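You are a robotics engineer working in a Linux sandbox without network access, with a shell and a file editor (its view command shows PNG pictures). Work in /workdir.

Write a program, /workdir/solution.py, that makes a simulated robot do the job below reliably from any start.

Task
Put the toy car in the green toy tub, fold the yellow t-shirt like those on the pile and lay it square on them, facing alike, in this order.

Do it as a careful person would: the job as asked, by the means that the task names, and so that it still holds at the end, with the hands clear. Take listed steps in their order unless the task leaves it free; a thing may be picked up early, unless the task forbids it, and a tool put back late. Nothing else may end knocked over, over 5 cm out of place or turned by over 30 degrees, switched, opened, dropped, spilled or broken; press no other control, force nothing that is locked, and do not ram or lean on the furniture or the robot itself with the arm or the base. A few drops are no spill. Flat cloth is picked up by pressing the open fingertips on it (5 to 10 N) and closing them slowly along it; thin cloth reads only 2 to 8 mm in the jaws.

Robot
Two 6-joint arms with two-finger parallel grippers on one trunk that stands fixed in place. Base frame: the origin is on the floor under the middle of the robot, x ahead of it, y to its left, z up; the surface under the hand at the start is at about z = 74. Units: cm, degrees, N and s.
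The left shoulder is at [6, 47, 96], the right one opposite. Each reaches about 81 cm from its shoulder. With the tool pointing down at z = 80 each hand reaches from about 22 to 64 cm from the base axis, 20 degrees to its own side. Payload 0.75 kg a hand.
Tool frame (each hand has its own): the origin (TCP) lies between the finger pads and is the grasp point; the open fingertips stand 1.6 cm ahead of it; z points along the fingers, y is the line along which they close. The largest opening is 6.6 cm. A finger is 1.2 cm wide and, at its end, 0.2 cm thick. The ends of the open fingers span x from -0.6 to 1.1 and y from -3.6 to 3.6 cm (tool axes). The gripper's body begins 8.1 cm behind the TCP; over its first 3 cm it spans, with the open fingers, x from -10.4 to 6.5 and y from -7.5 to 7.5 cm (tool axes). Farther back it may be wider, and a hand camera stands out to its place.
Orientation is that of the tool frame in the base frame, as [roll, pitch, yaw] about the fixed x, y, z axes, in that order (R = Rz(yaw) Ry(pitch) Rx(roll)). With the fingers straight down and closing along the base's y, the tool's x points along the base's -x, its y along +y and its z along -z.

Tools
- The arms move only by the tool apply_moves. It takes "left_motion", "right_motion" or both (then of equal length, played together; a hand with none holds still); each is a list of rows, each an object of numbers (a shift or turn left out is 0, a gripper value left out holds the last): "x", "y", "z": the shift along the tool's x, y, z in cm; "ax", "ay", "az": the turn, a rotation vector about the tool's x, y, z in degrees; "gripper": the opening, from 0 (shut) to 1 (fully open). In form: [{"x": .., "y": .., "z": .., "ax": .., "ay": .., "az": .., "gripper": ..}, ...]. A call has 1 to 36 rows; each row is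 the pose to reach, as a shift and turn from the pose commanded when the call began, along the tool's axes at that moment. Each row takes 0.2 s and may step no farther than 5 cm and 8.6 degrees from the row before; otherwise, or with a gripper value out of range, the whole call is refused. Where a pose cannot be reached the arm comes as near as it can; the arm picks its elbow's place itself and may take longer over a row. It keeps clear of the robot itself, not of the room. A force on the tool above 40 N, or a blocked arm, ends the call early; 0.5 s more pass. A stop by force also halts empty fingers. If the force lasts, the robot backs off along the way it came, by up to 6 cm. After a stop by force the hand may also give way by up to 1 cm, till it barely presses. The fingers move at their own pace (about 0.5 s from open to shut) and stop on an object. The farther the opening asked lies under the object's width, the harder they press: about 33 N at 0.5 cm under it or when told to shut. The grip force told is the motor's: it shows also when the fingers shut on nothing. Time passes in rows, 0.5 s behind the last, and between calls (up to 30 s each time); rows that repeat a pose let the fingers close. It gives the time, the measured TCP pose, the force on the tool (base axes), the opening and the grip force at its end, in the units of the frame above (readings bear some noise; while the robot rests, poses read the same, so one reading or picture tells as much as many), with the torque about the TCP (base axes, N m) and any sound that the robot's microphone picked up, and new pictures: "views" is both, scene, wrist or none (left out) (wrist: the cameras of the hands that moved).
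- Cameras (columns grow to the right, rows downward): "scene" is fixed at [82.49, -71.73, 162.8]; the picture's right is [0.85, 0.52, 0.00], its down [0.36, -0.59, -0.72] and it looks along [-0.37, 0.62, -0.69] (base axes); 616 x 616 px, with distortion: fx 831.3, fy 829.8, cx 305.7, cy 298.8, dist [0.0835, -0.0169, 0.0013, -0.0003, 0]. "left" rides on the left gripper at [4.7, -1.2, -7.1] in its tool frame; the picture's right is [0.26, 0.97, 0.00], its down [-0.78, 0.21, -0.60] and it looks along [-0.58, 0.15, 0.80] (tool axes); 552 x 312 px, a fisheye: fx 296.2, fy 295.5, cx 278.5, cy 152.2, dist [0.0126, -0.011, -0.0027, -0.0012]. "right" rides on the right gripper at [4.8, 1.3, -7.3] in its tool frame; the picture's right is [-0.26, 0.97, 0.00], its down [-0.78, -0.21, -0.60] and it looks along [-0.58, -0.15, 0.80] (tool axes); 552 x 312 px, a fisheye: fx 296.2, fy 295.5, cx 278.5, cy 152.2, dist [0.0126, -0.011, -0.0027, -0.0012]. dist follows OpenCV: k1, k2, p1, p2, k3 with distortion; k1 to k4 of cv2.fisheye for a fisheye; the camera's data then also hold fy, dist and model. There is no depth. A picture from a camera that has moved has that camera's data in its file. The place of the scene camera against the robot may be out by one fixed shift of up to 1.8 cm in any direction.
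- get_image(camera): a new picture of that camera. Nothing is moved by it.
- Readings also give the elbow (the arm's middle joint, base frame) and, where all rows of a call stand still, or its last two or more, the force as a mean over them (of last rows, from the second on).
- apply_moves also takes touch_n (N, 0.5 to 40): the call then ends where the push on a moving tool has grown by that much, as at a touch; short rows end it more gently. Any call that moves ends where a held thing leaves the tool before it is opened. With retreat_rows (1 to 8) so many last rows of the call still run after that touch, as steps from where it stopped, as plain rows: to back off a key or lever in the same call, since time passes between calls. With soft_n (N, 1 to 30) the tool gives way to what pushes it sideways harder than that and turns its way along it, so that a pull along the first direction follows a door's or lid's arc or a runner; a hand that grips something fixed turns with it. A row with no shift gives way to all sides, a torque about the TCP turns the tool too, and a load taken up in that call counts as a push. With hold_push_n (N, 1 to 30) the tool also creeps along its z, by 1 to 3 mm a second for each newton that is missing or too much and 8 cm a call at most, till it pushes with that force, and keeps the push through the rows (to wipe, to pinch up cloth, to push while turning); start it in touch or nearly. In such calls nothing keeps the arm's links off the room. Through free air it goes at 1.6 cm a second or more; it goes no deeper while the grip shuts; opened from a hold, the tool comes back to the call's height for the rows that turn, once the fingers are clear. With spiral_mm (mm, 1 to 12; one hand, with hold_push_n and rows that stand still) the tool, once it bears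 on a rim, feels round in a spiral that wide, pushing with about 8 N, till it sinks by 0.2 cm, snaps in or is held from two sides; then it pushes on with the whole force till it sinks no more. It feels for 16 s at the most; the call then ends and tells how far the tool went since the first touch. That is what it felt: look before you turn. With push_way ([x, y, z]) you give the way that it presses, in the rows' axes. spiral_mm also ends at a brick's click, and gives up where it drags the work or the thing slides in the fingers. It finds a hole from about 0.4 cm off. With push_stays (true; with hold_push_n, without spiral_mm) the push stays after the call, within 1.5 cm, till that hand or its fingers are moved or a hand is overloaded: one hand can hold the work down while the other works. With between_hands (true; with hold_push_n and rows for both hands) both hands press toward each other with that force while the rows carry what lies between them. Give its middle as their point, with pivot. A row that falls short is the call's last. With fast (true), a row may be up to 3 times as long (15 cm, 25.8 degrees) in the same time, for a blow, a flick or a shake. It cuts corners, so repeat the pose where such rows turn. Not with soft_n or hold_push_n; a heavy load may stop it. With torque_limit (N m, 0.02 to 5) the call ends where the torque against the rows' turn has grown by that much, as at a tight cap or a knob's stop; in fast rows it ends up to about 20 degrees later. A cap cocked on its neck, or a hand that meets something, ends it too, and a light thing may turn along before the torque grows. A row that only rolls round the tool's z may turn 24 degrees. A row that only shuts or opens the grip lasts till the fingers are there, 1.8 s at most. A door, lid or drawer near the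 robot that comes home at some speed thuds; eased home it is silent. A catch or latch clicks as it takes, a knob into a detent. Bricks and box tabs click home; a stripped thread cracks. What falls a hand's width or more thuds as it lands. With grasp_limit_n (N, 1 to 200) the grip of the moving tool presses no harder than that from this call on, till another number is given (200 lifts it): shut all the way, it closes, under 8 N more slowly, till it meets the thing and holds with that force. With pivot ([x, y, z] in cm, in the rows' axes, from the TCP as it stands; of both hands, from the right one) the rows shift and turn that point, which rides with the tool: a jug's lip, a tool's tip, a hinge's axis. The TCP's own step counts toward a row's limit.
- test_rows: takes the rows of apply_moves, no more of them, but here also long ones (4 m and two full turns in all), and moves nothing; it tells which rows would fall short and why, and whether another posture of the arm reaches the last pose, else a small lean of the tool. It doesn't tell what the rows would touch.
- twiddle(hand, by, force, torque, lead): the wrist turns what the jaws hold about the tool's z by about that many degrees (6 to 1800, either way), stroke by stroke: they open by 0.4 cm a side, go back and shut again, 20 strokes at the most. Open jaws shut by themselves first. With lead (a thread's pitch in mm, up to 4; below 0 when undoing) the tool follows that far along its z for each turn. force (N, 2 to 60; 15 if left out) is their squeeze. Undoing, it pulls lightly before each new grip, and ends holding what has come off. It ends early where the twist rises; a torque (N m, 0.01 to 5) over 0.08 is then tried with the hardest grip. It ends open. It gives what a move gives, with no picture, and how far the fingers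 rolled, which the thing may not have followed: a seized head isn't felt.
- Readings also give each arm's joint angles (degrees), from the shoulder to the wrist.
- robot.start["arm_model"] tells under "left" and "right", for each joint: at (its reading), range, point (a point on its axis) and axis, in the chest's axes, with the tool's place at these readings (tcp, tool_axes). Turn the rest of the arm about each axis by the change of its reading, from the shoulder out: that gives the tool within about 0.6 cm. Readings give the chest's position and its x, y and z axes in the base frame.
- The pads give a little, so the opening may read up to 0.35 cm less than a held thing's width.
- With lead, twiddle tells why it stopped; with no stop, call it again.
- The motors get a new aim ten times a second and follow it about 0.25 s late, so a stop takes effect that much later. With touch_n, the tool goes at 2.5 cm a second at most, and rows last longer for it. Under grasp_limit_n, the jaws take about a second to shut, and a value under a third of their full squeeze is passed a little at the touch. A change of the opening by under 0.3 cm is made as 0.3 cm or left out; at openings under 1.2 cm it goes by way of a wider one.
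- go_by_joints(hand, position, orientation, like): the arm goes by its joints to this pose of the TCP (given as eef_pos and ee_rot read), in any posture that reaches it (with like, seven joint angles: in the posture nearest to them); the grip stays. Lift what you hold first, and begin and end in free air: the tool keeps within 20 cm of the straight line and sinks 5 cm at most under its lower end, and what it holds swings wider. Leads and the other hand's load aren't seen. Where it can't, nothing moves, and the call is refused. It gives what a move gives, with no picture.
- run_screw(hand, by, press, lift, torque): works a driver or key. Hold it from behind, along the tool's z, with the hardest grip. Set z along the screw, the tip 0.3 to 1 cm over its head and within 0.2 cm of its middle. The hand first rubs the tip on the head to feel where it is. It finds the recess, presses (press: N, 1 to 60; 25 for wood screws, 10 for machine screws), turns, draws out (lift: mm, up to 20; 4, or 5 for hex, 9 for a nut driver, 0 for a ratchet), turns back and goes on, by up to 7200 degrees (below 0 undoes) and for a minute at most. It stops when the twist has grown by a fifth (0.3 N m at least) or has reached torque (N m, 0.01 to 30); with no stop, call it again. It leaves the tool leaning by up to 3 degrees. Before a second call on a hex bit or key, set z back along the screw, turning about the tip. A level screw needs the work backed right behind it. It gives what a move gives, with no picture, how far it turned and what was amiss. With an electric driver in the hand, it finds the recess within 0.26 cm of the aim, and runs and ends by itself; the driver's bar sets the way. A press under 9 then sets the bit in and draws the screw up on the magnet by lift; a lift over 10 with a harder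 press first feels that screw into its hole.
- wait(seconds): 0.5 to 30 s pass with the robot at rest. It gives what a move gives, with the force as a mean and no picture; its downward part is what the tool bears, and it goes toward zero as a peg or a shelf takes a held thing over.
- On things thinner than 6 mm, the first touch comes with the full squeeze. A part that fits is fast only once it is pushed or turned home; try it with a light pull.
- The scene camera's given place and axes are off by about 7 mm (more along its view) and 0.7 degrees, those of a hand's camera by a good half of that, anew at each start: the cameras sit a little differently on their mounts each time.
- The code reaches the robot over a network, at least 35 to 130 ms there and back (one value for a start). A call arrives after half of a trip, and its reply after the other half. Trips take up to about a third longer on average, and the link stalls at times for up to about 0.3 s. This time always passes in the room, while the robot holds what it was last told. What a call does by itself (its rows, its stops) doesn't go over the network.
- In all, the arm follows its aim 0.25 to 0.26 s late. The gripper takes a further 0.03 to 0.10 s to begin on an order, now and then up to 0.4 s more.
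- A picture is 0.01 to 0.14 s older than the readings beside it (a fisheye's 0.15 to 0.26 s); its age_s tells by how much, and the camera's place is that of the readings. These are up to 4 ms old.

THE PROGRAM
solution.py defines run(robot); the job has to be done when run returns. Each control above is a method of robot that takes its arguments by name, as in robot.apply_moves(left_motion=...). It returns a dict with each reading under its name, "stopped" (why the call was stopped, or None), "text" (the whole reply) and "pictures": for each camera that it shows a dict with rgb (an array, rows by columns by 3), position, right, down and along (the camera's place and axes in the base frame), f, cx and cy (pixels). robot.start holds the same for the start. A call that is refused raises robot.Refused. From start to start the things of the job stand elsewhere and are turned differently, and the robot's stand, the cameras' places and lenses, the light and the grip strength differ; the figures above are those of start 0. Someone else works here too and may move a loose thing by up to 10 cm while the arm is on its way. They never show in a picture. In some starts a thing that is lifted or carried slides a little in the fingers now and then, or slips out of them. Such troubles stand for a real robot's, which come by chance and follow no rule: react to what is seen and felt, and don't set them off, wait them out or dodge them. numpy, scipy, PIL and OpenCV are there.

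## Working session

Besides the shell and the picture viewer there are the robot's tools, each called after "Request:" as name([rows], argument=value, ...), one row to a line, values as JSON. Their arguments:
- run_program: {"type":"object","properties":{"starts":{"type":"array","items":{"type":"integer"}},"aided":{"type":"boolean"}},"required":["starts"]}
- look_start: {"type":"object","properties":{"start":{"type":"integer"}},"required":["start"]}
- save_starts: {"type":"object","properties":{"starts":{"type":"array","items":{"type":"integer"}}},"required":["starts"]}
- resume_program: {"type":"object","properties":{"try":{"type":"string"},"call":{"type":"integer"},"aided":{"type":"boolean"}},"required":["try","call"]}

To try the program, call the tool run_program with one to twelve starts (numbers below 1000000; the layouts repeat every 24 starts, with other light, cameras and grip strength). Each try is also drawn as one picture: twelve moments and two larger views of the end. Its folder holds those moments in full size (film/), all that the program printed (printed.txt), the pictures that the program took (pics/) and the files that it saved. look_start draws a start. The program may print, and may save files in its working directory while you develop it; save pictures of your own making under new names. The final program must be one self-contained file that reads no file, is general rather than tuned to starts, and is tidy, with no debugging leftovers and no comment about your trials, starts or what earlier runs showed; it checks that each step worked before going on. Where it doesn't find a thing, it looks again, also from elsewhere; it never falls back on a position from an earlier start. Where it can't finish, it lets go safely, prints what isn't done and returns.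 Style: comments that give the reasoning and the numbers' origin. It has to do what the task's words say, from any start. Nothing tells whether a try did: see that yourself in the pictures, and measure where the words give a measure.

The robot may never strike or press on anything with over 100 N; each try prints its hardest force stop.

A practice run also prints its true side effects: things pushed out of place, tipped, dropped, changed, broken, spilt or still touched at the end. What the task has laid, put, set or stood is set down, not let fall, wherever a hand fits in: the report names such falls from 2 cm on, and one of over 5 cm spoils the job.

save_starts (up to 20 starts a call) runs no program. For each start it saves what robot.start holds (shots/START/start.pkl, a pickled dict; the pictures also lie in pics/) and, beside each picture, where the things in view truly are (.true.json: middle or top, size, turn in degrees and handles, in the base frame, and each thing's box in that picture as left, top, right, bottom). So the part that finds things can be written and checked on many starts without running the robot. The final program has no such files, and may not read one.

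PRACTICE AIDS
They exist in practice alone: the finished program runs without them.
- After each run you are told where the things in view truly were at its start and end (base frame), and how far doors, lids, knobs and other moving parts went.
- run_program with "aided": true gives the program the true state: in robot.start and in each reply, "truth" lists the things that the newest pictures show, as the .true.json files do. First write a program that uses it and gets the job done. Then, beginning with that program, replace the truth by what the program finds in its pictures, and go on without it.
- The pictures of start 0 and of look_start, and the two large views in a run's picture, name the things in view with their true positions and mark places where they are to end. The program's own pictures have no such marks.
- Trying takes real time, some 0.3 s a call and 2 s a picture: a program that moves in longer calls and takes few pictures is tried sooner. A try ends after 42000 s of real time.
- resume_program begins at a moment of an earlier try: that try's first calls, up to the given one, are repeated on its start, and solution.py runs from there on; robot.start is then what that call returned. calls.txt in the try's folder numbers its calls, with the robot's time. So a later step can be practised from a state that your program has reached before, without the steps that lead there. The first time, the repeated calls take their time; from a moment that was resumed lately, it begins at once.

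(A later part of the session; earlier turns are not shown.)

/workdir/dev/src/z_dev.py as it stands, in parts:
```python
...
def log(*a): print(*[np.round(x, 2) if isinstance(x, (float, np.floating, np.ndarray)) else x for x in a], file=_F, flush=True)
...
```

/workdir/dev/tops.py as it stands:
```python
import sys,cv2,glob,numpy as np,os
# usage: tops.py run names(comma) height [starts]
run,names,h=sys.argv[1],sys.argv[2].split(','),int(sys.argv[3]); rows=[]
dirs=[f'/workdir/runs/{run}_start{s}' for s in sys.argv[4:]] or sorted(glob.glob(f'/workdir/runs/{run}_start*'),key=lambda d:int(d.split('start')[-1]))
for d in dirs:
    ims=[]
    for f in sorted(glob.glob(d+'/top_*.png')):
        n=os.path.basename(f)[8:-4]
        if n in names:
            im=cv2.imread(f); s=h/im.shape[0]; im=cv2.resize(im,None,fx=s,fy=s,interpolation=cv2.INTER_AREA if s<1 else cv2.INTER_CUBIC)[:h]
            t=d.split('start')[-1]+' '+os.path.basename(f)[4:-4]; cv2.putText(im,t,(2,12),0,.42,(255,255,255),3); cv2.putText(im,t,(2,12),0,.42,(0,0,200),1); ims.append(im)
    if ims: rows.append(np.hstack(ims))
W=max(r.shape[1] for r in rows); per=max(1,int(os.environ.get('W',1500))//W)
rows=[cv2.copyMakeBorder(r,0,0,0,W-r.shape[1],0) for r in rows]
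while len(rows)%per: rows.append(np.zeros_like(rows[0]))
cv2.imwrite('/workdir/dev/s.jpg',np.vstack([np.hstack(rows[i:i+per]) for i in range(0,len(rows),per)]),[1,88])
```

Request:
run_program(starts=[0,1,2,3,4,5,10,11,12,13,14,17], aided=true)

```text
start 0: the program ran to its end; ended at 250 s after 133 calls; force stops 0; side effects: none; picture: runs/027_start0/film.png
truly, at the start (base frame, cm): toy car middle [36.4, 4.7, 76.2], turned 9.0 degrees; toy tub top [56.8, 14.3, 74.4], turned -116.0 degrees; yellow t-shirt middle [53.1, -23.9, 74.2], its own corners (two of the hem, then the upper outer ends) [[32.2, -43.3, 74.2], [28.1, -10.2, 74.2], [61.4, 2.5, 74.3], [67.6, -47.6, 74.3]], the middle of its top edge [73.2, -21.5, 74.2], 100% lying open; green toy tub middle [56.8, 14.3, 76.2], turned -116.0 degrees
truly, at the end (base frame, cm): toy car middle [56.9, 14.3, 76.6], turned 67.0 degrees; toy tub top [56.8, 14.3, 74.4], turned -116.0 degrees; yellow t-shirt middle [44.7, -64.6, 79.9], its own corners (two of the hem, then the upper outer ends) [[48.6, -59.2, 78.3], [45.9, -69.3, 78.3], [48.7, -66.1, 78.2], [50.9, -66.0, 78.2]], the middle of its top edge [56.2, -67.4, 78.7], 28% lying open; folded blue t-shirt middle [47.9, -66.8, 77.1], turned -109.0 degrees; green toy tub middle [56.8, 14.3, 76.2], turned -116.0 degrees; folded red t-shirt middle [48.8, -66.6, 75.0], turned -111.0 degrees

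start 1: the program ran to its end; ended at 263 s after 138 calls; force stops 0; side effects: none; picture: runs/027_start1/film.png
truly, at the start (base frame, cm): toy car middle [44.7, 14.8, 76.2], turned -85.0 degrees; toy tub top [65.0, 18.6, 74.4], turned -72.0 degrees; yellow t-shirt middle [57.1, -18.2, 74.2], its own corners (two of the hem, then the upper outer ends) [[36.2, -37.6, 74.2], [32.1, -4.5, 74.2], [65.4, 8.2, 74.3], [71.6, -41.9, 74.3]], the middle of its top edge [77.2, -15.8, 74.2], 100% lying open; green toy tub middle [65.0, 18.6, 76.2], turned -72.0 degrees
truly, at the end (base frame, cm): toy car middle [64.5, 18.2, 76.6], turned -71.0 degrees; toy tub top [64.8, 18.7, 74.4], turned -71.0 degrees; yellow t-shirt middle [48.9, -53.6, 78.7], its own corners (two of the hem, then the upper outer ends) [[54.0, -50.0, 76.4], [54.2, -49.4, 74.4], [54.2, -53.8, 79.1], [54.8, -50.7, 77.0]], the middle of its top edge [55.8, -52.9, 78.3], 25% lying open; folded blue t-shirt middle [52.6, -61.0, 77.1], turned -77.0 degrees; folded red t-shirt middle [53.3, -59.2, 75.0], turned -83.0 degrees

start 2: the program ran to its end; ended at 312 s after 161 calls; force stops 0; side effects: none; picture: runs/027_start2/film.png
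truly, at the start (base frame, cm): toy car middle [34.1, 5.4, 76.2], turned 75.0 degrees; toy tub top [47.3, 14.6, 74.4], turned -100.0 degrees; yellow t-shirt middle [49.2, -24.7, 74.2], its own corners (two of the hem, then the upper outer ends) [[28.9, -44.7, 74.2], [23.8, -11.8, 74.2], [56.7, 2.0, 74.3], [64.5, -47.9, 74.3]], the middle of its top edge [69.2, -21.6, 74.2], 100% lying open; green toy tub middle [47.3, 14.6, 76.2], turned -100.0 degrees
truly, at the end (base frame, cm): toy car middle [47.4, 14.5, 76.6], turned 84.0 degrees; toy tub top [47.3, 14.6, 74.4], turned -100.0 degrees; yellow t-shirt middle [35.1, -66.4, 79.5], its own corners (two of the hem, then the upper outer ends) [[34.1, -59.0, 76.2], [38.4, -72.6, 78.5], [41.7, -66.5, 78.3], [42.9, -64.9, 78.7]], the middle of its top edge [42.6, -65.2, 78.5], 29% lying open; green toy tub middle [47.3, 14.6, 76.2], turned -100.0 degrees; folded red t-shirt middle [38.0, -68.1, 75.0], turned -99.0 degrees; folded blue t-shirt middle [36.8, -70.0, 77.1], turned -98.0 degrees

start 3: the program ran to its end; ended at 288 s after 147 calls; force stops 0; side effects: none; picture: runs/027_start3/film.png
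truly, at the start (base frame, cm): toy car middle [22.9, -3.1, 76.2], turned -28.0 degrees; toy tub top [43.2, 8.4, 74.4], turned -88.0 degrees; yellow t-shirt middle [48.1, -23.9, 74.2], its own corners (two of the hem, then the upper outer ends) [[27.2, -43.3, 74.2], [23.1, -10.2, 74.2], [56.4, 2.5, 74.3], [62.6, -47.6, 74.3]], the middle of its top edge [68.2, -21.5, 74.2], 100% lying open; green toy tub middle [43.2, 8.4, 76.2], turned -88.0 degrees; folded blue t-shirt middle [44.7, -66.3, 77.1], turned -72.0 degrees; folded red t-shirt middle [45.7, -65.2, 75.0], turned -75.0 degrees
truly, at the end (base frame, cm): toy car middle [43.2, 8.2, 76.6], turned -92.0 degrees; toy tub top [43.2, 8.4, 74.4], turned -88.0 degrees; yellow t-shirt middle [42.9, -62.5, 79.0], its own corners (two of the hem, then the upper outer ends) [[41.0, -61.0, 79.2], [30.0, -63.1, 78.7], [48.4, -62.7, 79.0], [51.7, -64.7, 80.3]], the middle of its top edge [58.4, -61.2, 77.0], 35% lying open; folded blue t-shirt middle [44.7, -66.3, 77.1], turned -72.0 degrees; folded red t-shirt middle [45.7, -65.2, 75.0], turned -75.0 degrees; green toy tub middle [43.2, 8.4, 76.2], turned -88.0 degrees

start 4: the program ran to its end; ended at 257 s after 134 calls; force stops 0; side effects: none; picture: runs/027_start4/film.png
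truly, at the start (base frame, cm): toy car middle [31.1, 11.8, 76.2], turned 154.0 degrees; toy tub top [48.1, 13.2, 74.4], turned -100.0 degrees; yellow t-shirt middle [53.1, -18.9, 74.2], its own corners (two of the hem, then the upper outer ends) [[32.2, -38.3, 74.2], [28.1, -5.2, 74.2], [61.4, 7.5, 74.3], [67.6, -42.6, 74.3]], the middle of its top edge [73.2, -16.5, 74.2], 100% lying open; green toy tub middle [48.1, 13.2, 76.2], turned -100.0 degrees
truly, at the end (base frame, cm): toy car middle [48.0, 13.2, 76.6], turned 80.0 degrees; toy tub top [48.1, 13.2, 74.4], turned -100.0 degrees; yellow t-shirt middle [48.0, -53.8, 79.2], its own corners (two of the hem, then the upper outer ends) [[51.7, -48.2, 74.2], [43.2, -48.4, 74.3], [51.3, -55.8, 78.2], [53.5, -58.5, 78.5]], the middle of its top edge [57.1, -55.8, 78.3], 27% lying open; folded blue t-shirt middle [50.0, -58.9, 77.1], turned -96.0 degrees; folded red t-shirt middle [51.0, -59.2, 75.0], turned -99.0 degrees; green toy tub middle [48.1, 13.2, 76.2], turned -100.0 degrees

start 5: the program ran to its end; ended at 268 s after 140 calls; force stops 0; side effects: none; picture: runs/027_start5/film.png
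truly, at the start (base frame, cm): toy car middle [46.3, 12.7, 76.2], turned -65.0 degrees; toy tub top [64.2, 23.7, 74.4], turned -94.0 degrees; yellow t-shirt middle [58.1, -18.9, 74.2], its own corners (two of the hem, then the upper outer ends) [[37.2, -38.3, 74.2], [33.1, -5.2, 74.2], [66.4, 7.5, 74.3], [72.6, -42.6, 74.3]], the middle of its top edge [78.2, -16.5, 74.2], 100% lying open; green toy tub middle [64.2, 23.7, 76.2], turned -94.0 degrees
truly, at the end (base frame, cm): toy car middle [63.1, 24.3, 76.6], turned -81.0 degrees; toy tub top [63.3, 23.9, 74.4], turned -90.0 degrees; yellow t-shirt middle [47.1, -59.9, 79.6], its own corners (two of the hem, then the upper outer ends) [[43.8, -58.4, 79.3], [39.1, -59.4, 78.3], [51.9, -58.5, 78.3], [53.1, -62.8, 79.6]], the middle of its top edge [56.0, -57.5, 78.3], 27% lying open; folded blue t-shirt middle [50.6, -63.3, 77.1], turned -72.0 degrees; green toy tub middle [63.3, 23.9, 76.2], turned -90.0 degrees

start 10: the program ran to its end; ended at 303 s after 159 calls; force stops 0; side effects: none; picture: runs/027_start10/film.png
truly, at the start (base frame, cm): toy car middle [38.5, 15.0, 76.2], turned -146.0 degrees; toy tub top [54.1, 12.2, 74.4], turned -96.0 degrees; yellow t-shirt middle [59.9, -24.9, 74.2], its own corners (two of the hem, then the upper outer ends) [[38.7, -44.0, 74.2], [35.1, -10.9, 74.2], [68.6, 1.4, 74.3], [74.1, -48.8, 74.3]], the middle of its top edge [80.1, -22.7, 74.2], 100% lying open; green toy tub middle [54.1, 12.2, 76.2], turned -96.0 degrees
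truly, at the end (base frame, cm): toy car middle [53.9, 12.0, 76.6], turned -95.0 degrees; toy tub top [54.1, 12.2, 74.4], turned -96.0 degrees; yellow t-shirt middle [45.3, -63.3, 79.3], its own corners (two of the hem, then the upper outer ends) [[48.7, -59.2, 78.3], [35.0, -57.6, 74.2], [49.3, -62.1, 79.1], [51.7, -59.2, 78.4]], the middle of its top edge [58.8, -67.8, 78.0], 32% lying open; folded red t-shirt middle [47.7, -67.2, 75.0], turned -98.0 degrees; green toy tub middle [54.1, 12.2, 76.2], turned -96.0 degrees

start 11: the program ran to its end; ended at 247 s after 129 calls; force stops 0; side effects: none; picture: runs/027_start11/film.png
truly, at the start (base frame, cm): toy car middle [41.1, -6.3, 76.2], turned 83.0 degrees; toy tub top [55.3, 9.3, 74.4], turned -56.0 degrees; yellow t-shirt middle [47.3, -30.1, 74.2], its own corners (two of the hem, then the upper outer ends) [[26.1, -49.2, 74.2], [22.5, -16.0, 74.2], [56.1, -3.8, 74.3], [61.4, -54.0, 74.3]], the middle of its top edge [67.5, -28.0, 74.2], 100% lying open; green toy tub middle [55.3, 9.3, 76.2], turned -56.0 degrees
truly, at the end (base frame, cm): toy car middle [55.1, 9.1, 76.6], turned 126.0 degrees; toy tub top [55.3, 9.3, 74.4], turned -56.0 degrees; yellow t-shirt middle [47.0, -74.4, 79.7], its own corners (two of the hem, then the upper outer ends) [[48.7, -73.7, 78.3], [51.8, -78.4, 78.3], [49.4, -68.2, 78.6], [54.2, -71.4, 78.6]], the middle of its top edge [56.4, -67.6, 78.6], 28% lying open; green toy tub middle [55.3, 9.3, 76.2], turned -56.0 degrees

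start 12: the program ran to its end; ended at 143 s after 86 calls; force stops 0; side effects: none; picture: runs/027_start12/film.png
truly, at the start (base frame, cm): toy car middle [36.8, 17.9, 76.2], turned -102.0 degrees; toy tub top [49.9, 28.8, 74.4], turned -71.0 degrees; yellow t-shirt middle [48.1, -13.9, 74.2], its own corners (two of the hem, then the upper outer ends) [[27.2, -33.3, 74.2], [23.1, -0.2, 74.2], [56.4, 12.5, 74.3], [62.6, -37.6, 74.3]], the middle of its top edge [68.2, -11.5, 74.2], 100% lying open; green toy tub middle [49.9, 28.8, 76.2], turned -71.0 degrees; folded blue t-shirt middle [40.0, -51.6, 77.1], turned -111.0 degrees; folded red t-shirt middle [40.9, -51.2, 75.0], turned -114.0 degrees
truly, at the end (base frame, cm): toy car middle [49.9, 28.6, 76.6], turned -70.0 degrees; toy tub top [49.9, 28.8, 74.4], turned -71.0 degrees; yellow t-shirt middle [46.1, -15.0, 74.5], its own corners (two of the hem, then the upper outer ends) [[25.5, -27.7, 75.0], [21.8, -5.2, 74.2], [53.2, 8.8, 74.2], [58.4, -13.2, 76.3]], the middle of its top edge [65.8, -14.2, 74.2], 78% lying open; green toy tub middle [49.9, 28.8, 76.2], turned -71.0 degrees
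Not done: the hem's corner could not be pinched

start 13: the program ran to its end; ended at 274 s after 145 calls; force stops 0; side effects: none; picture: runs/027_start13/film.png
truly, at the start (base frame, cm): toy car middle [36.4, 13.4, 76.2], turned 7.0 degrees; toy tub top [49.7, 11.8, 74.4], turned -99.0 degrees; yellow t-shirt middle [48.1, -23.9, 74.2], its own corners (two of the hem, then the upper outer ends) [[27.2, -43.3, 74.2], [23.1, -10.2, 74.2], [56.4, 2.5, 74.3], [62.6, -47.5, 74.3]], the middle of its top edge [68.2, -21.4, 74.2], 100% lying open; green toy tub middle [49.7, 11.8, 76.2], turned -99.0 degrees
truly, at the end (base frame, cm): toy car middle [49.9, 11.9, 76.6], turned 83.0 degrees; toy tub top [49.7, 11.8, 74.4], turned -99.0 degrees; yellow t-shirt middle [39.2, -63.7, 79.9], its own corners (two of the hem, then the upper outer ends) [[40.3, -57.2, 79.8], [42.6, -67.2, 78.3], [43.7, -60.0, 78.9], [44.3, -55.9, 78.3]], the middle of its top edge [50.3, -59.3, 78.3], 30% lying open; folded blue t-shirt middle [41.9, -64.2, 77.1], turned -74.0 degrees; folded red t-shirt middle [42.8, -62.7, 75.0], turned -78.0 degrees; green toy tub middle [49.7, 11.8, 76.2], turned -99.0 degrees

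start 14: the program ran to its end; ended at 268 s after 142 calls; force stops 0; side effects: none; picture: runs/027_start14/film.png
truly, at the start (base frame, cm): toy car middle [33.0, 9.9, 76.2], turned 150.0 degrees; toy tub top [46.3, 10.5, 74.4], turned -102.0 degrees; yellow t-shirt middle [58.0, -24.0, 74.2], its own corners (two of the hem, then the upper outer ends) [[36.9, -43.2, 74.2], [33.1, -10.2, 74.2], [66.5, 2.4, 74.3], [72.3, -47.8, 74.3]], the middle of its top edge [78.2, -21.7, 74.2], 100% lying open; green toy tub middle [46.3, 10.5, 76.2], turned -102.0 degrees
truly, at the end (base frame, cm): toy car middle [46.0, 10.3, 76.6], turned 78.0 degrees; toy tub top [46.3, 10.5, 74.4], turned -102.0 degrees; yellow t-shirt middle [48.9, -61.1, 79.8], its own corners (two of the hem, then the upper outer ends) [[46.4, -59.9, 79.6], [54.8, -62.7, 78.3], [53.1, -59.5, 79.4], [55.3, -59.8, 79.1]], the middle of its top edge [56.0, -55.9, 78.4], 28% lying open; folded blue t-shirt middle [50.7, -61.9, 77.1], turned -77.0 degrees; folded red t-shirt middle [51.7, -60.6, 75.0], turned -80.0 degrees; green toy tub middle [46.3, 10.5, 76.2], turned -102.0 degrees

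start 17: the program ran to its end; ended at 258 s after 129 calls; force stops 0; side effects: none; picture: runs/027_start17/film.png
truly, at the start (base frame, cm): toy car middle [36.5, 15.7, 76.2], turned 119.0 degrees; toy tub top [49.0, 10.8, 74.4], turned -87.0 degrees; yellow t-shirt middle [55.7, -24.0, 74.2], its own corners (two of the hem, then the upper outer ends) [[36.0, -44.6, 74.2], [29.9, -11.9, 74.2], [62.3, 2.9, 74.3], [71.7, -46.7, 74.3]], the middle of its top edge [75.6, -20.2, 74.2], 100% lying open; green toy tub middle [49.0, 10.8, 76.2], turned -87.0 degrees
truly, at the end (base frame, cm): toy car middle [48.9, 10.1, 76.6], turned 94.0 degrees; toy tub top [49.0, 10.8, 74.4], turned -87.0 degrees; yellow t-shirt middle [48.8, -58.9, 78.3], its own corners (two of the hem, then the upper outer ends) [[53.9, -54.8, 76.3], [48.5, -57.7, 76.6], [53.4, -56.4, 79.1], [52.2, -58.1, 78.5]], the middle of its top edge [56.3, -57.8, 78.5], 25% lying open; green toy tub middle [49.0, 10.8, 76.2], turned -87.0 degrees; folded red t-shirt middle [54.4, -64.3, 75.0], turned -80.0 degrees; folded blue t-shirt middle [54.0, -67.0, 77.1], turned -74.0 degrees
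```

```bash
cd /workdir
W=1900 python3 dev/tops.py 027 strip,packet,end 205; for s in 0 1 2 3 4 5 10 11 12 13 14 17; do echo "== $s"; grep -E "^RESULT|NOT DONE" runs/027_start$s/log.txt | cut -c1-200; done
```

```text
== 0
RESULT [-1.67  0.87] 1.0 size 22.52 20.78 corners [[1.7, 0.7], [2.1, 2.1], [-1.2, 0.3], [-1.6, 2.5]]
== 1
RESULT [-2.74  4.6 ] -16.5 size 21.82 20.56 corners [[5.1, -6.8], [-0.7, 8.6], [-6.2, -0.6], [-0.4, 2.4]]
== 2
RESULT [-1.43  0.86] -8.5 size 20.91 23.05 corners [[2.5, -0.0], [-0.9, 4.8], [-3.8, 3.1], [-0.4, 1.7]]
== 3
RESULT [-1.18  2.82] -10.5 size 30.79 19.68 corners [[7.1, -4.9], [3.5, 6.3], [1.2, 0.7], [4.8, 0.7]]
== 4
RESULT [-2.37  4.62] -31.0 size 23.67 21.82 corners [[7.1, -7.6], [-4.1, 11.1], [-8.8, 1.8], [2.4, -1.1]]
== 5
RESULT [-0.69  2.8 ] -5.5 size 23.42 21.02 corners [[2.4, -2.5], [0.3, 5.4], [-1.0, -0.2], [1.0, 3.1]]
== 10
RESULT [-1.45  1.93] -6.0 size 26.99 20.62 corners [[4.9, -2.1], [2.8, 4.6], [-0.1, 0.7], [2.1, 1.8]]
== 11
RESULT [-0.65 -0.36] -3.0 size 21.82 21.7 corners [[1.1, 1.6], [-0.0, 2.0], [-1.3, 2.8], [-0.2, 0.9]]
== 12
NOT DONE the hem's corner could not be pinched
== 13
RESULT [-0.63  0.88] 3.0 size 22.45 21.97 corners [[0.3, 1.7], [1.4, 2.3], [0.2, 0.5], [-1.0, 3.4]]
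== 14
RESULT [-0.12  0.9 ] 2.0 size 22.11 20.57 corners [[-0.2, 0.8], [0.5, 1.8], [0.3, -0.0], [-0.4, 2.6]]
== 17
RESULT [-2.84  3.85] -22.5 size 23.18 18.37 corners [[6.1, -8.8], [-1.0, 7.8], [-6.6, 0.1], [0.4, -1.1]]
```

View /workdir/dev/s.jpg

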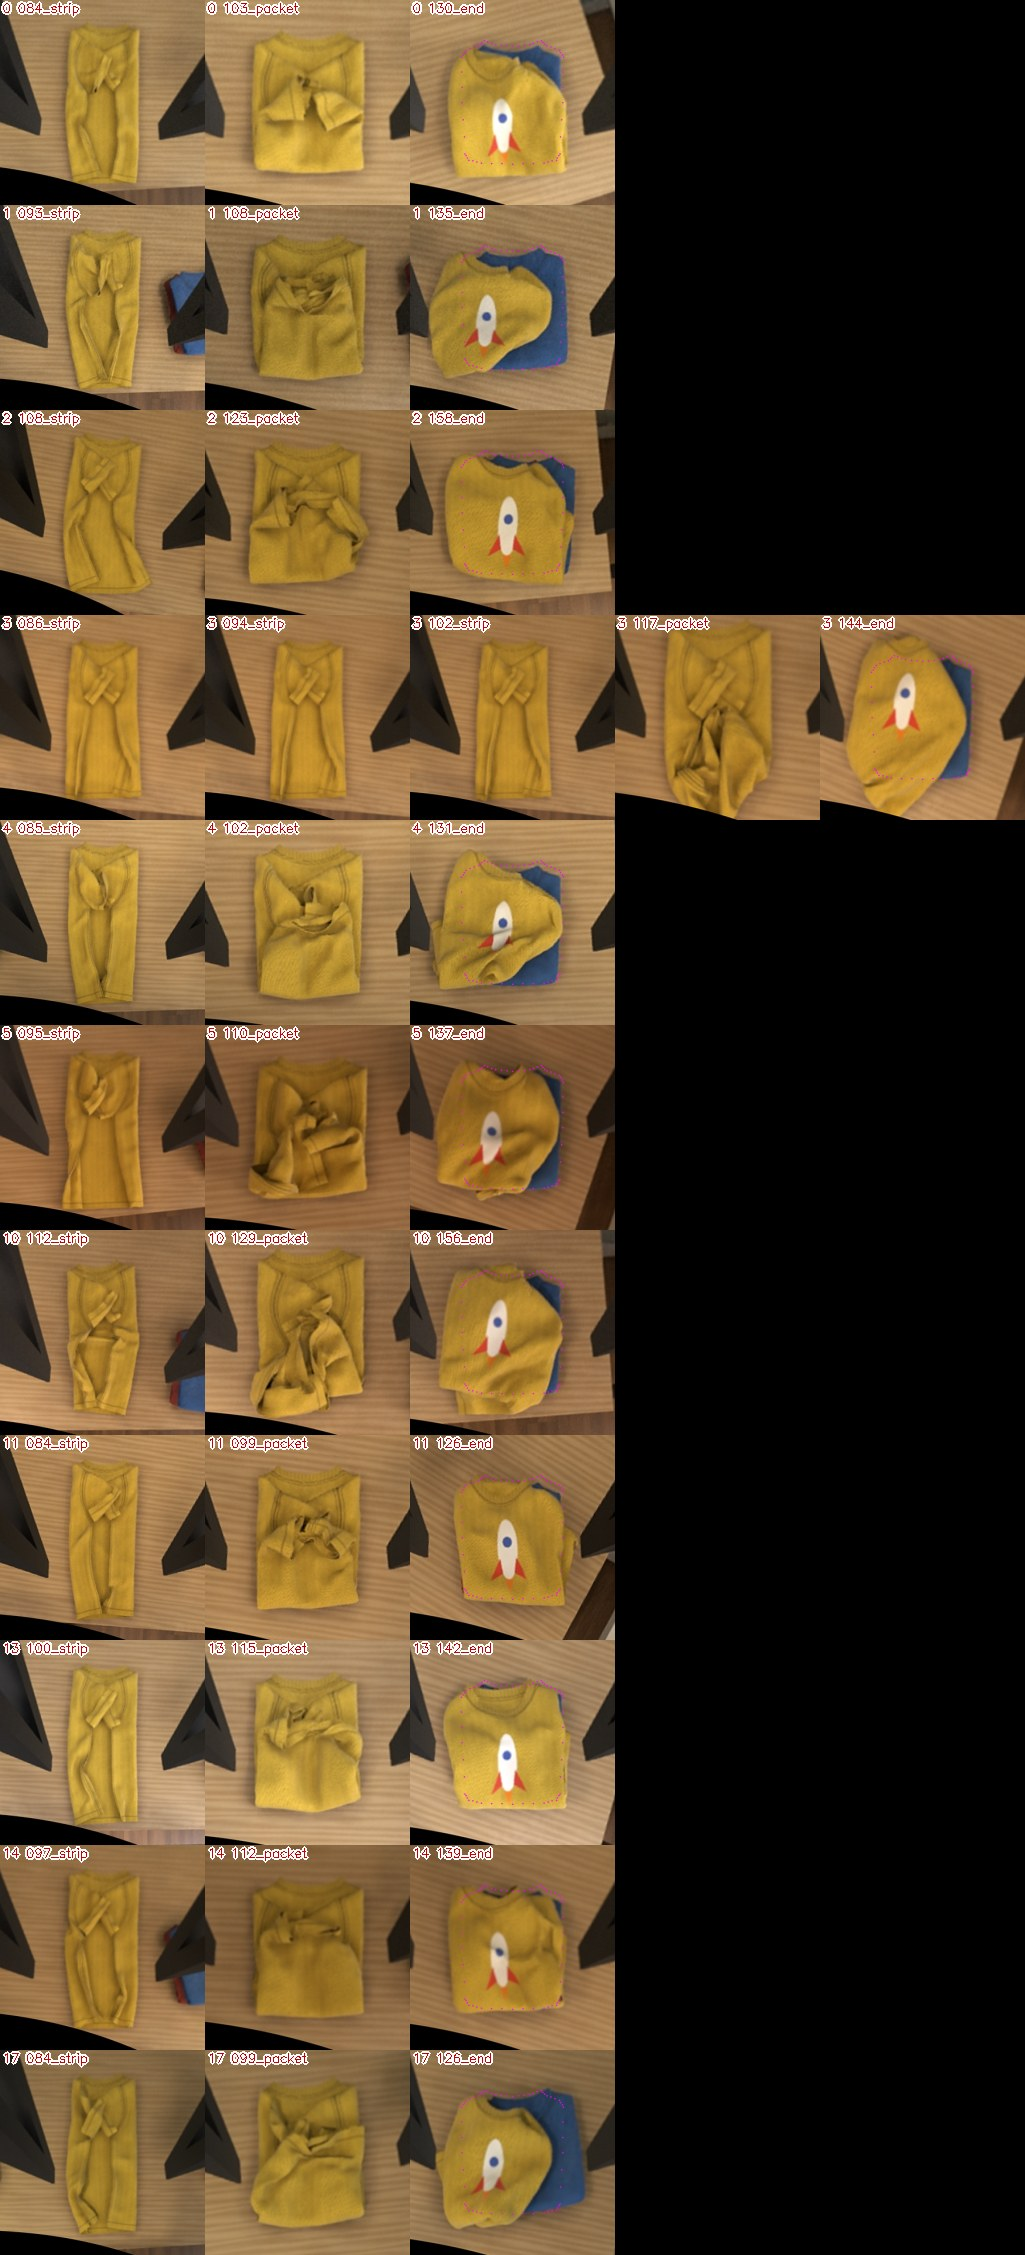

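```bash
cd /workdir && cat > dev/brief.py <<'E'
import sys,glob,re
run,keys=sys.argv[1],sys.argv[2]; w=int(sys.argv[3]) if len(sys.argv)>3 else 200
for d in sorted(glob.glob(f'/workdir/runs/{run}_start*'),key=lambda d:int(d.split('start')[-1])):
    print('==',d.split('start')[-1])
    for l in open(d+'/log.txt'):
        if re.search(keys,l): print(re.sub(r"[\'\(\)]|, -?1\)(?=:)|np.float64",'',re.sub(r'\s+',' ',l.strip()))[:w])
E
python3 dev/brief.py 027 '^PARAMS|^PINCH|^PROFILE|^ALONG|^PULL' 290 | sed 's/PINCH off \[[^]]*\]/P/' | tr '\n' '|' | sed 's/|==/\n==/g; s/, /,/g; s/: /:/g'
```

```text
== 0|PARAMS {reach:70.5,dm:press,sf:4,hd:7.22,gt:12,D:28,ga:-1.0,ca:3.0,cb:5.2,cw:3.5,da:-0.94,bf:9.71,hk:0.44,ca:6.0,cb:5.77,cw:4.5,da:-0.71,bf:9.54,hk:0.46}|P 0.32 33.2|ALONG 0.8 57.0|P 0.32 32.8|PROFILE -1 [9.5,9.7,9.9,9.8,9.3,9.2,9.1,8.8,8.8,8.8]|P 0.3 32.9|ALONG 0.8 68.41|P 0.32 33.2|PROFILE 1 [8.2,9.0,9.6,10.1,10.4,10.5,10.2,10.2,10.2,10.1]|P 0.65 4.3|PULL 7.06|P 0.76 23.9
== 1|PARAMS {reach:67,dm:press,sf:2.5,hd:8.35,gt:16,D:28,ga:0.0,ca:6.0,cb:3.02,cw:4.5,da:-0.48,bf:9.77,hk:0.5,ca:3.0,cb:4.43,cw:3.5,da:-0.22,bf:9.76,hk:0.51}|P 0.32 26.9|ALONG 0.8 60.03|P 0.35 26.9|PROFILE -1 [7.1,7.1,7.7,8.3,8.9,9.1,9.1,9.0,9.4,9.4]|P 0.36 27.3|ALONG 0.8 65.29|P 0.35 27.2|PROFILE 1 [7.9,8.7,9.5,10.0,10.6,10.9,11.0,10.7,10.2,9.6]|P 0.55 26.8|PULL 11.22|P 0.34 26.9
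== 2|PARAMS {reach:67,dm:press,sf:4,hd:8.01,gt:16,D:28,ga:0.0,ca:3.0,cb:5.39,cw:4.5,da:-0.74,bf:9.61,hk:0.5,ca:6.0,cb:4.53,cw:4.5,da:0.5,bf:9.44,hk:0.43}|P 0.3 33.4|ALONG 0.8 54.72|P 0.35 32.8|PROFILE -1 [13.9,15.3,13.3,11.1,9.9,9.4,9.2,9.2,9.5,9.6]|P 0.32 32.7|ALONG 0.8 62.86|P 0.35 33.2|PROFILE 1 [6.5,7.6,8.5,9.2,9.5,9.7,9.6,9.5,9.3,9.0]|P 0.41 32.7|PULL 3.96|P 0.68 17.6
== 3|PARAMS {reach:67,dm:press,sf:4,hd:8.33,gt:16,D:28,ga:0.0,ca:3.0,cb:4.66,cw:3.5,da:-0.73,bf:9.7,hk:0.46,ca:3.0,cb:5.07,cw:4.5,da:-0.77,bf:9.63,hk:0.51}|P 0.2 31.5|ALONG 0.8 52.26|P 0.35 33.7|PROFILE -1 [10.5,10.4,10.1,10.1,10.0,9.7,9.4,9.3,9.5,9.6]|P 0.32 33.0|ALONG 0.8 64.41|P 0.32 32.8|PROFILE 1 [10.0,10.0,9.8,9.7,9.8,9.7,9.6,9.3,9.1,8.6]|P 0.0 24.4|P 0.0 24.8|P 0.23 33.2|PULL 2.47|P 0.32 33.0
== 4|PARAMS {reach:70.5,dm:press,sf:4,hd:8.43,gt:16,D:28,ga:0.0,ca:6.0,cb:3.72,cw:3.5,da:-0.38,bf:9.27,hk:0.45,ca:6.0,cb:5.29,cw:3.5,da:-0.27,bf:9.6,hk:0.5}|P 0.32 33.2|ALONG 0.8 55.57|P 0.32 33.6|PROFILE -1 [7.2,7.4,7.9,8.1,8.4,8.8,8.9,8.8,8.8,8.8]|P 0.34 32.8|ALONG 0.8 69.23|P 0.3 33.0|PROFILE 1 [8.1,8.7,9.3,9.7,10.0,10.1,10.0,9.8,9.7,9.4]|P 0.54 24.2|PULL 7.43|P 0.42 33.0
== 5|PARAMS {reach:70.5,dm:press,sf:2.5,hd:7.71,gt:16,D:28,ga:0.0,ca:3.0,cb:5.49,cw:4.5,da:-0.24,bf:9.24,hk:0.49,ca:6.0,cb:5.54,cw:4.5,da:0.17,bf:9.45,hk:0.44}|P 0.33 23.9|ALONG 0.8 63.38|P 0.37 24.1|PROFILE -1 [10.8,10.6,10.3,10.0,9.7,9.3,9.3,9.3,9.5,9.6]|P 0.33 23.7|ALONG 0.8 69.82|P 0.31 24.0|PROFILE 1 [11.1,10.5,9.4,9.5,9.6,10.1,10.2,9.9,9.7,9.3]|P 0.48 24.2|PULL 12.53|P 0.33 23.6
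== 10|PARAMS {reach:67,dm:along,sf:4,hd:7.9,gt:12,D:28,ga:0.0,ca:6.0,cb:3.32,cw:4.5,da:0.29,bf:9.49,hk:0.49,ca:3.0,cb:4.75,cw:3.5,da:-0.33,bf:9.48,hk:0.44}|P 0.3 29.8|ALONG 0.8 61.97|P 0.32 30.0|PROFILE -1 [7.5,8.0,8.2,8.5,8.5,8.6,8.7,8.8,9.1,9.3]|P 0.7 15.5|P 0.67 21.4|P 0.32 30.2|ALONG 0.8 63.15|P 0.34 30.4|PROFILE 1 [nan,7.1,7.3,7.8,8.8,9.2,9.1,9.4,9.8,9.8]|P 0.42 30.7|PULL 11.87|P 0.32 30.5
== 11|PARAMS {reach:69,dm:along,sf:4,hd:8.2,gt:16,D:24,ga:0.0,ca:6.0,cb:3.84,cw:3.5,da:-0.19,bf:9.67,hk:0.43,ca:3.0,cb:5.0,cw:3.5,da:-0.5,bf:9.35,hk:0.5}|P 0.31 32.9|ALONG 0.8 49.01|P 0.34 32.5|PROFILE -1 [7.5,7.7,7.9,7.7,7.8,8.0,8.2,8.6,8.9,9.2]|P 0.33 32.6|ALONG 0.8 58.3|P 0.35 32.8|PROFILE 1 [8.1,8.6,9.1,9.6,9.8,9.9,9.9,9.6,9.5,8.8]|P 0.72 20.4|PULL 1.58|P 0.74 28.3
== 12|PARAMS {reach:69,dm:press,sf:2.5,hd:8.25,gt:12,D:28,ga:-1.0,ca:3.0,cb:5.21,cw:4.5,da:-0.05,bf:9.46,hk:0.51,ca:3.0,cb:3.68,cw:4.5,da:-0.77,bf:9.23,hk:0.45}|P 0.33 33.2|ALONG 0.8 54.1|P 0.33 33.1|PROFILE -1 [9.3,9.5,9.4,9.5,9.4,9.4,9.3,8.9,8.9,8.7]|P 0.0 26.0|P 0.0 25.7|P 0.0 22.3
== 13|PARAMS {reach:67,dm:press,sf:4,hd:7.1,gt:16,D:28,ga:0.0,ca:3.0,cb:5.37,cw:4.5,da:-0.06,bf:9.7,hk:0.5,ca:6.0,cb:5.25,cw:4.5,da:0.28,bf:9.27,hk:0.46}|P 0.33 33.0|ALONG 0.8 51.46|P 0.58 3.7|PROFILE -1 [9.1,9.1,9.1,9.1,9.1,9.0,8.9,8.8,8.9,8.8]|P 0.32 33.1|ALONG 0.8 64.25|P 0.34 32.7|PROFILE 1 [8.2,8.9,9.4,9.7,9.8,9.8,9.7,9.3,9.0,8.4]|P 0.46 32.6|PULL 1.6|P 0.85 30.1
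== 14|PARAMS {reach:67,dm:press,sf:4,hd:8.2,gt:12,D:24,ga:0.0,ca:3.0,cb:4.59,cw:4.5,da:-0.71,bf:9.75,hk:0.43,ca:6.0,cb:4.79,cw:4.5,da:-0.7,bf:9.7,hk:0.5}|P 0.31 33.1|ALONG 0.8 61.64|P 0.31 32.9|PROFILE -1 [8.5,9.2,9.5,9.6,9.6,9.3,9.2,8.8,8.7,8.6]|P 0.27 32.9|ALONG 0.8 66.04|P 0.31 33.5|PROFILE 1 [7.8,8.6,9.3,9.9,10.5,10.7,10.5,10.0,9.9,9.9]|P 0.31 32.8|PULL 11.85|P 0.78 21.3
== 17|PARAMS {reach:69,dm:press,sf:4,hd:8.19,gt:16,D:28,ga:0.0,ca:3.0,cb:3.7,cw:3.5,da:0.11,bf:9.36,hk:0.43,ca:6.0,cb:5.96,cw:4.5,da:-0.06,bf:9.47,hk:0.45}|P 0.32 32.6|ALONG 0.8 59.9|P 0.32 32.8|PROFILE -1 [7.7,8.1,8.5,8.8,9.0,9.1,9.0,8.8,8.7,8.6]|P 0.29 32.7|ALONG 0.75 69.57|P 0.29 32.6|PROFILE 1 [8.1,9.5,10.3,10.6,10.5,10.3,9.8,9.2,8.5,8.3]|P 0.45 32.3|PULL 9.55|P 0.32 32.6|
```

```bash
cd /workdir && W=1900 python3 dev/tops.py 027 corner-1,side-1,corner1,side1 190
```

```text
(no output)
```

View /workdir/dev/s.jpg

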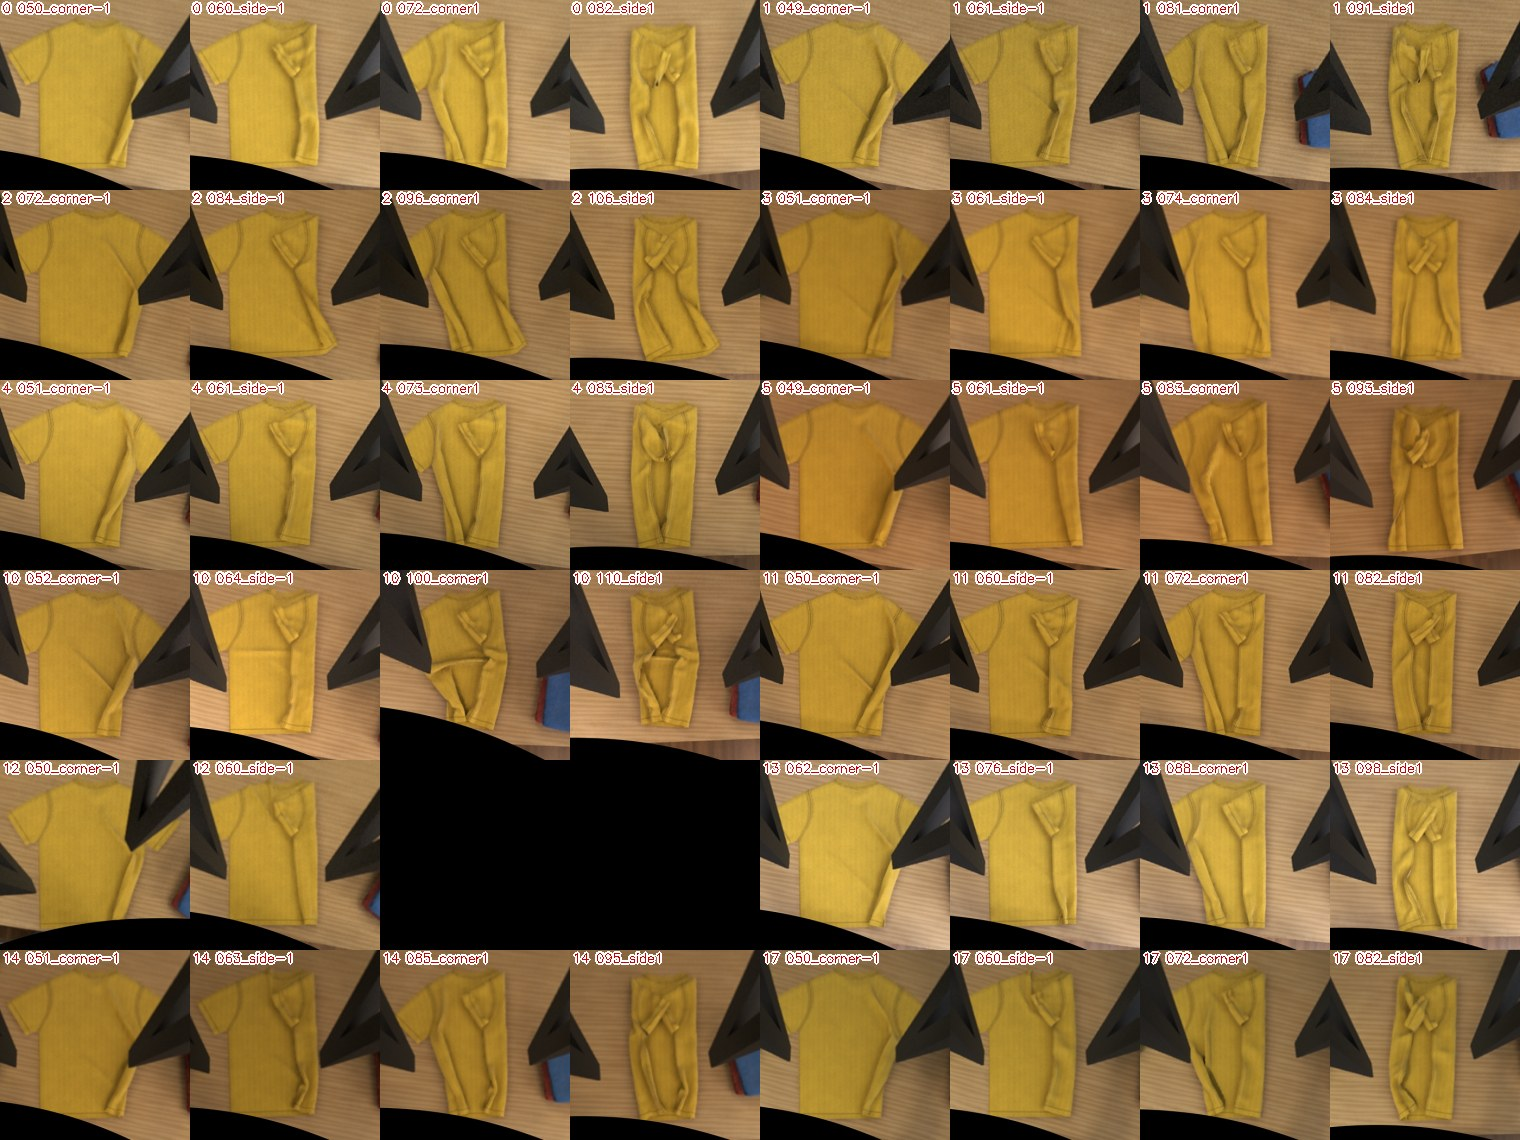

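```bash
cd /workdir && python3 dev/brief.py 027 '^ROLLS|^END|^LINE|^PACKET' 100 | tr '\n' '|' | sed 's/|==/\n==/g'; echo; tail -22 runs/027_start12/log.txt | cut -c1-170; grep -h -A4 "set_on<pinch" runs/027_start3/log.txt | tail -42 | head -24 | cut -c1-170; W=1900 python3 dev/tops.py 027 own,w,end,side 200 0 1 2 4 11 13 14 17
```

```text
== 0|PACKET [ 55.54 -25.91] -3.35 size 24.61 19.61|LINE [-4.52 13.37] 14.61|PACKET [ 55.63 -39.96] -15.96 size 24.94 19.91|LINE [-0.11 0.03] 2.0|ROLLS [0, 30, 55, 55, 55, 55]|END off [-1.39 -6.54] 6.83|PACKET [ 45.77 -65.32] -16.96 size 22.52 20.78
== 1|PACKET [ 53.19 -32.68] -0.65 size 25.28 20.09|LINE [ 6.1 -1.27] -9.67|PACKET [ 46.65 -32.65] 8.52 size 25.59 19.99|LINE [-0.35 -0.21] -0.5|ROLLS [0, 30, 55, 55, 54, 35]|END off [ 0.21 -6.28] 6.21|PACKET [ 47.93 -55.93] -7.48 size 21.82 20.56
== 2|PACKET [ 53.85 -28.08] 3.88 size 24.65 20.85|LINE [13.36 13.4 ] 9.56|PACKET [ 38.93 -40.78] -8.68 size 25.46 21.09|LINE [-0.23 -0.71] -3.0|PACKET [ 39.01 -40.46] -7.68 size 25.38 21.07|LINE [-0.18 -0.38] -2.0|ROLLS [0, 30, 55, 55, 55, 55]|END off [ 0.29 -7. ] 7.06|PACKET [ 35.12 -66.96] -14.18 size 20.91 23.05
== 3|PACKET [ 51.96 -24.81] 4.86 size 33.9 18.76|LINE [19.87 8.66] -14.0|PACKET [ 35.73 -39.75] 16.36 size 35.49 18.95|LINE [-0.31 -0.23] -2.5|ROLLS [0, 30, 55, 55, 55, 38]|END off [ 0.07 -6.3 ] 6.83|PACKET [ 42.98 -63.64] 8.36 size 30.79 19.68
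== 4|PACKET [ 55.69 -22.35] -4.94 size 26.83 18.93|LINE [2.58 9.31] 0.64|PACKET [ 51.95 -31.38] -4.08 size 27.38 18.92|LINE [-0.27 -0.04] 1.5|ROLLS [0, 30, 55, 55, 55, 55]|END off [ 0.07 -6.44] 6.95|PACKET [ 47.59 -54.4 ] -36.58 size 23.67 21.82
== 5|PACKET [ 53.66 -29.41] -9.44 size 24.79 20.57|LINE [13.7 3.37] -28.01|PACKET [ 41.66 -37.1 ] 18.07 size 25.07 20.52|LINE [-0.12 -0.09] -0.5|ROLLS [0, 30, 55, 55, 44, 23]|END off [ 0.27 -6.66] 6.1|PACKET [ 49.11 -61.08] 13.07 size 23.42 21.02
== 10|PACKET [ 53.53 -38.8 ] -3.41 size 29.84 19.82|LINE [5.43 0.6 ] 1.21|PACKET [ 47.72 -39.29] -6.62 size 30.55 19.89|LINE [-0.32 -0.35] -2.0|ROLLS [0, 30, 55, 55, 55, 53]|END off [ 0.15 -6.74] 7.67|PACKET [ 44.53 -64.83] -10.62 size 26.99 20.62
== 11|PACKET [ 55.13 -30.36] 3.89 size 25.04 18.22|LINE [26.79 10.74] -23.8|PACKET [ 36.73 -52.52] 25.68 size 25.38 18.13|LINE [ 0.19 -0.34] -2.0|ROLLS [0, 30, 55, 43, 21, 4]|END off [ 0.52 -6.77] 7.03|PACKET [ 47.14 -74.19] 24.68 size 21.82 21.7
== 12
== 13|PACKET [ 55.02 -26.45] -2.84 size 24.29 18.75|LINE [23.36 4.18] -18.12|PACKET [ 33.42 -36.66] 15.77 size 24.68 18.85|LINE [-0.16 0.03] 0.5|ROLLS [0, 30, 55, 55, 55, 51]|END off [ 0.17 -6.81] 7.09|PACKET [ 40.12 -62.97] 18.27 size 22.45 21.97
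== 14|PACKET [ 52.73 -34.23] -2.07 size 24.4 19.4|LINE [9.02 2.55] -15.43|PACKET [ 44.33 -38.93] 15.36 size 24.78 19.44|LINE [-0.24 -0.08] 2.0|ROLLS [0, 30, 55, 55, 51, 29]|END off [ 0.3 -6.19] 6.04|PACKET [ 49.76 -61.3 ] 15.36 size 22.11 20.57
== 17|PACKET [ 55.05 -25.58] -9.57 size 26.04 19.88|LINE [7.6 9.35] -16.98|PACKET [ 48.57 -36.09] 9.41 size 26.26 19.66|LINE [-0.18 -0.24] 2.0|ROLLS [0, 30, 55, 55, 47, 24]|END off [-0.12 -6.14] 5.82|PACKET [ 49.02 -60.15] -15.09 size 23.18 18.37|
69 set_on<pinch r 125.3 [23.7 -7.8 77.4] err [0.5 0.3 0.4] F [0.5, 0.7, 3.4] op 4.5 0.0  
70 set_on<pinch r 126.3 [23.6 -7.7 73.7] err [0.5 0.3 1. ] F [1.3, 0.6, 3.2] op 4.5 0.0  REACH
71 set_on<pinch r 127.0 [23.1 -8.  73.7] err [0.9 0.5 1. ] F [-0.1, 0.0, 3.4] op 4.5 0.0  REACH
72 pinch<turn_corner r 128.2 [24.1 -7.5 74.7] err [-0.1 -0.1 -0.2] F [-0.6, -2.6, 1.8] op 0.0 25.5  REACH
73 pinch<turn_corner r 129.6 [24.  -7.6 74.5] err [-0. -0. -0.] F [-1.1, -2.1, 2.4] op 0.0 25.9  
74 pinch<turn_corner r 130.5 [24.1 -7.6 75.9] err [-0.2 -0.3 -1. ] F [3.2, 6.7, -4.9] op 0.0 26.0  
PINCH off [0.41 0.11 1.44] 0.0 26.0
75 set_on<pinch r 131.5 [23.7 -7.8 77.4] err [-0.1 -0.3 -1. ] F [3.2, 5.9, -4.5] op 4.46 0.1  
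76 set_on<pinch r 132.5 [23.6 -7.7 73.7] err [0.1 0.1 1.1] F [0.3, -0.1, 3.2] op 4.46 0.0  REACH
77 set_on<pinch r 133.2 [23.5 -7.8 73.7] err [0.2 0.1 1.1] F [0.5, -1.7, 2.7] op 4.46 0.1  REACH
78 pinch<turn_corner r 134.4 [23.7 -7.7 74.8] err [-0.1 -0.  -0.2] F [-1.7, -1.5, 3.8] op 0.0 26.4  REACH
79 pinch<turn_corner r 135.7 [23.6 -7.7 74.6] err [-0.  0. -0.] F [-0.3, -2.1, 2.9] op 0.0 25.7  
80 pinch<turn_corner r 136.7 [23.7 -7.7 76. ] err [-0.1 -0.3 -1.1] F [3.9, 7.3, -5.0] op 0.0 25.7  
PINCH off [0.04 0.04 1.53] 0.0 25.7
81 set_on<pinch r 137.7 [23.7 -7.8 77.4] err [-0.1 -0.5 -1. ] F [2.3, 3.7, -5.6] op 4.46 0.0  
82 set_on<pinch r 138.6 [23.6 -7.7 73.7] err [0.2 0.1 1.3] F [0.8, -0.3, 2.8] op 4.46 0.0  REACH
83 set_on<pinch r 139.4 [23.4 -7.8 73.7] err [0.3 0.1 1.3] F [1.2, 0.5, 4.1] op 4.46 0.0  REACH
84 pinch<turn_corner r 140.6 [23.8 -7.7 75. ] err [-0.  -0.1 -0.2] F [0.0, -2.1, 2.0] op 0.0 22.5  REACH
85 pinch<turn_corner r 141.9 [23.7 -7.7 74.8] err [-0.1  0.  -0. ] F [0.2, 0.4, 1.8] op 0.0 22.2  
86 pinch<turn_corner r 142.9 [23.8 -7.8 76.2] err [-0.3 -0.4 -1.1] F [2.5, 7.0, -4.6] op 0.0 22.3  
PINCH off [ 0.08 -0.03  1.74] 0.0 22.3
NOT DONE the hem's corner could not be pinched
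67 pinch<turn_corner r 135.2 [ 24.8 -12.9  75.6] err [-0.3 -0.4 -0.9] F [4.6, 6.9, -6.7] op 0.32 33.0  
PINCH off [0.2  0.05 0.54] 0.32 33.0
--
75 set_on<pinch r 149.7 [51.6 -1.3 78.3] err [-0.  -0.4 -0.1] F [-1.5, -1.0, 3.8] op 3.51 0.0  
76 set_on<pinch r 150.9 [51.6 -1.2 74.6] err [-0.  -0.4  0.2] F [-0.7, -1.5, 5.1] op 3.51 0.0  
77 set_on<pinch r 153.5 [51.5 -0.8 74.6] err [ 0.3 -0.5  0.1] F [-6.9, -9.2, 9.0] op 3.51 0.1  
78 pinch<turn_sleeve r 160.1 [51.5 -0.8 73.9] err [ 0.2 -0.2  0.8] F [-5.5, -7.6, 9.5] op 0.58 4.9  
79 pinch<turn_sleeve r 161.8 [51.7 -0.9 76.1] err [-0.2 -0.6 -1.4] F [12.5, 10.9, -1.8] op 0.32 32.8  
PINCH off [0.26 0.18 0.74] 0.32 32.8
80 lead<turn_sleeve r 167.3 [ 56.3 -26.5  75. ] err [-0.4  0.5 -0.1] F [4.0, 1.7, 2.0] op 0.32 33.6  
--
87 set_on<pinch r 179.6 [ 25.9 -26.5  77.9] err [ 0.  -0.1  0.9] F [1.9, 1.0, 4.6] op 6.61 0.0  
88 set_on<pinch r 180.6 [ 25.9 -26.4  74.2] err [-0.  -0.1  1. ] F [2.2, 1.2, 2.6] op 6.61 0.1  REACH
89 set_on<pinch r 181.4 [ 25.8 -26.2  74.2] err [-0.  -0.3  0.7] F [1.3, 0.3, 3.7] op 6.61 0.1  REACH
90 pinch<fold_hem r 182.8 [ 25.8 -26.5  74.9] err [-0.   0.1 -0.2] F [1.7, 0.2, 2.9] op 0.0 24.3  REACH
91 pinch<fold_hem r 184.2 [ 25.8 -26.5  74.7] err [-0. -0. -0.] F [2.2, 0.2, 3.8] op 0.0 24.7  
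92 pinch<fold_hem r 185.2 [ 25.9 -26.6  76.1] err [-0.4 -0.3 -0.5] F [3.4, 1.2, -6.3] op 0.0 24.4  
PINCH off [ 0.01 -0.22  1.04] 0.0 24.4
--
95 set_on<pinch r 194.0 [ 26.  -26.5  77.9] err [-0.1  0.2  0.3] F [1.0, 2.0, 3.2] op 6.61 0.0  
96 set_on<pinch r 195.0 [ 25.9 -26.5  74.2] err [-0.1  0.1  0.8] F [3.0, 1.7, 3.6] op 6.61 0.0  REACH
97 set_on<pinch r 195.8 [ 25.8 -26.4  74.2] err [-0.   0.   0.8] F [1.0, 0.7, 2.8] op 6.61 0.0  REACH
98 pinch<fold_hem r 197.2 [ 25.8 -26.4  75. ] err [-0.1 -0.1 -0.1] F [1.6, 0.4, 1.7] op 0.0 24.0  REACH
99 pinch<fold_hem r 198.6 [ 25.7 -26.5  74.9] err [-0. -0. -0.] F [1.1, 0.2, 1.7] op 0.0 24.7  
```

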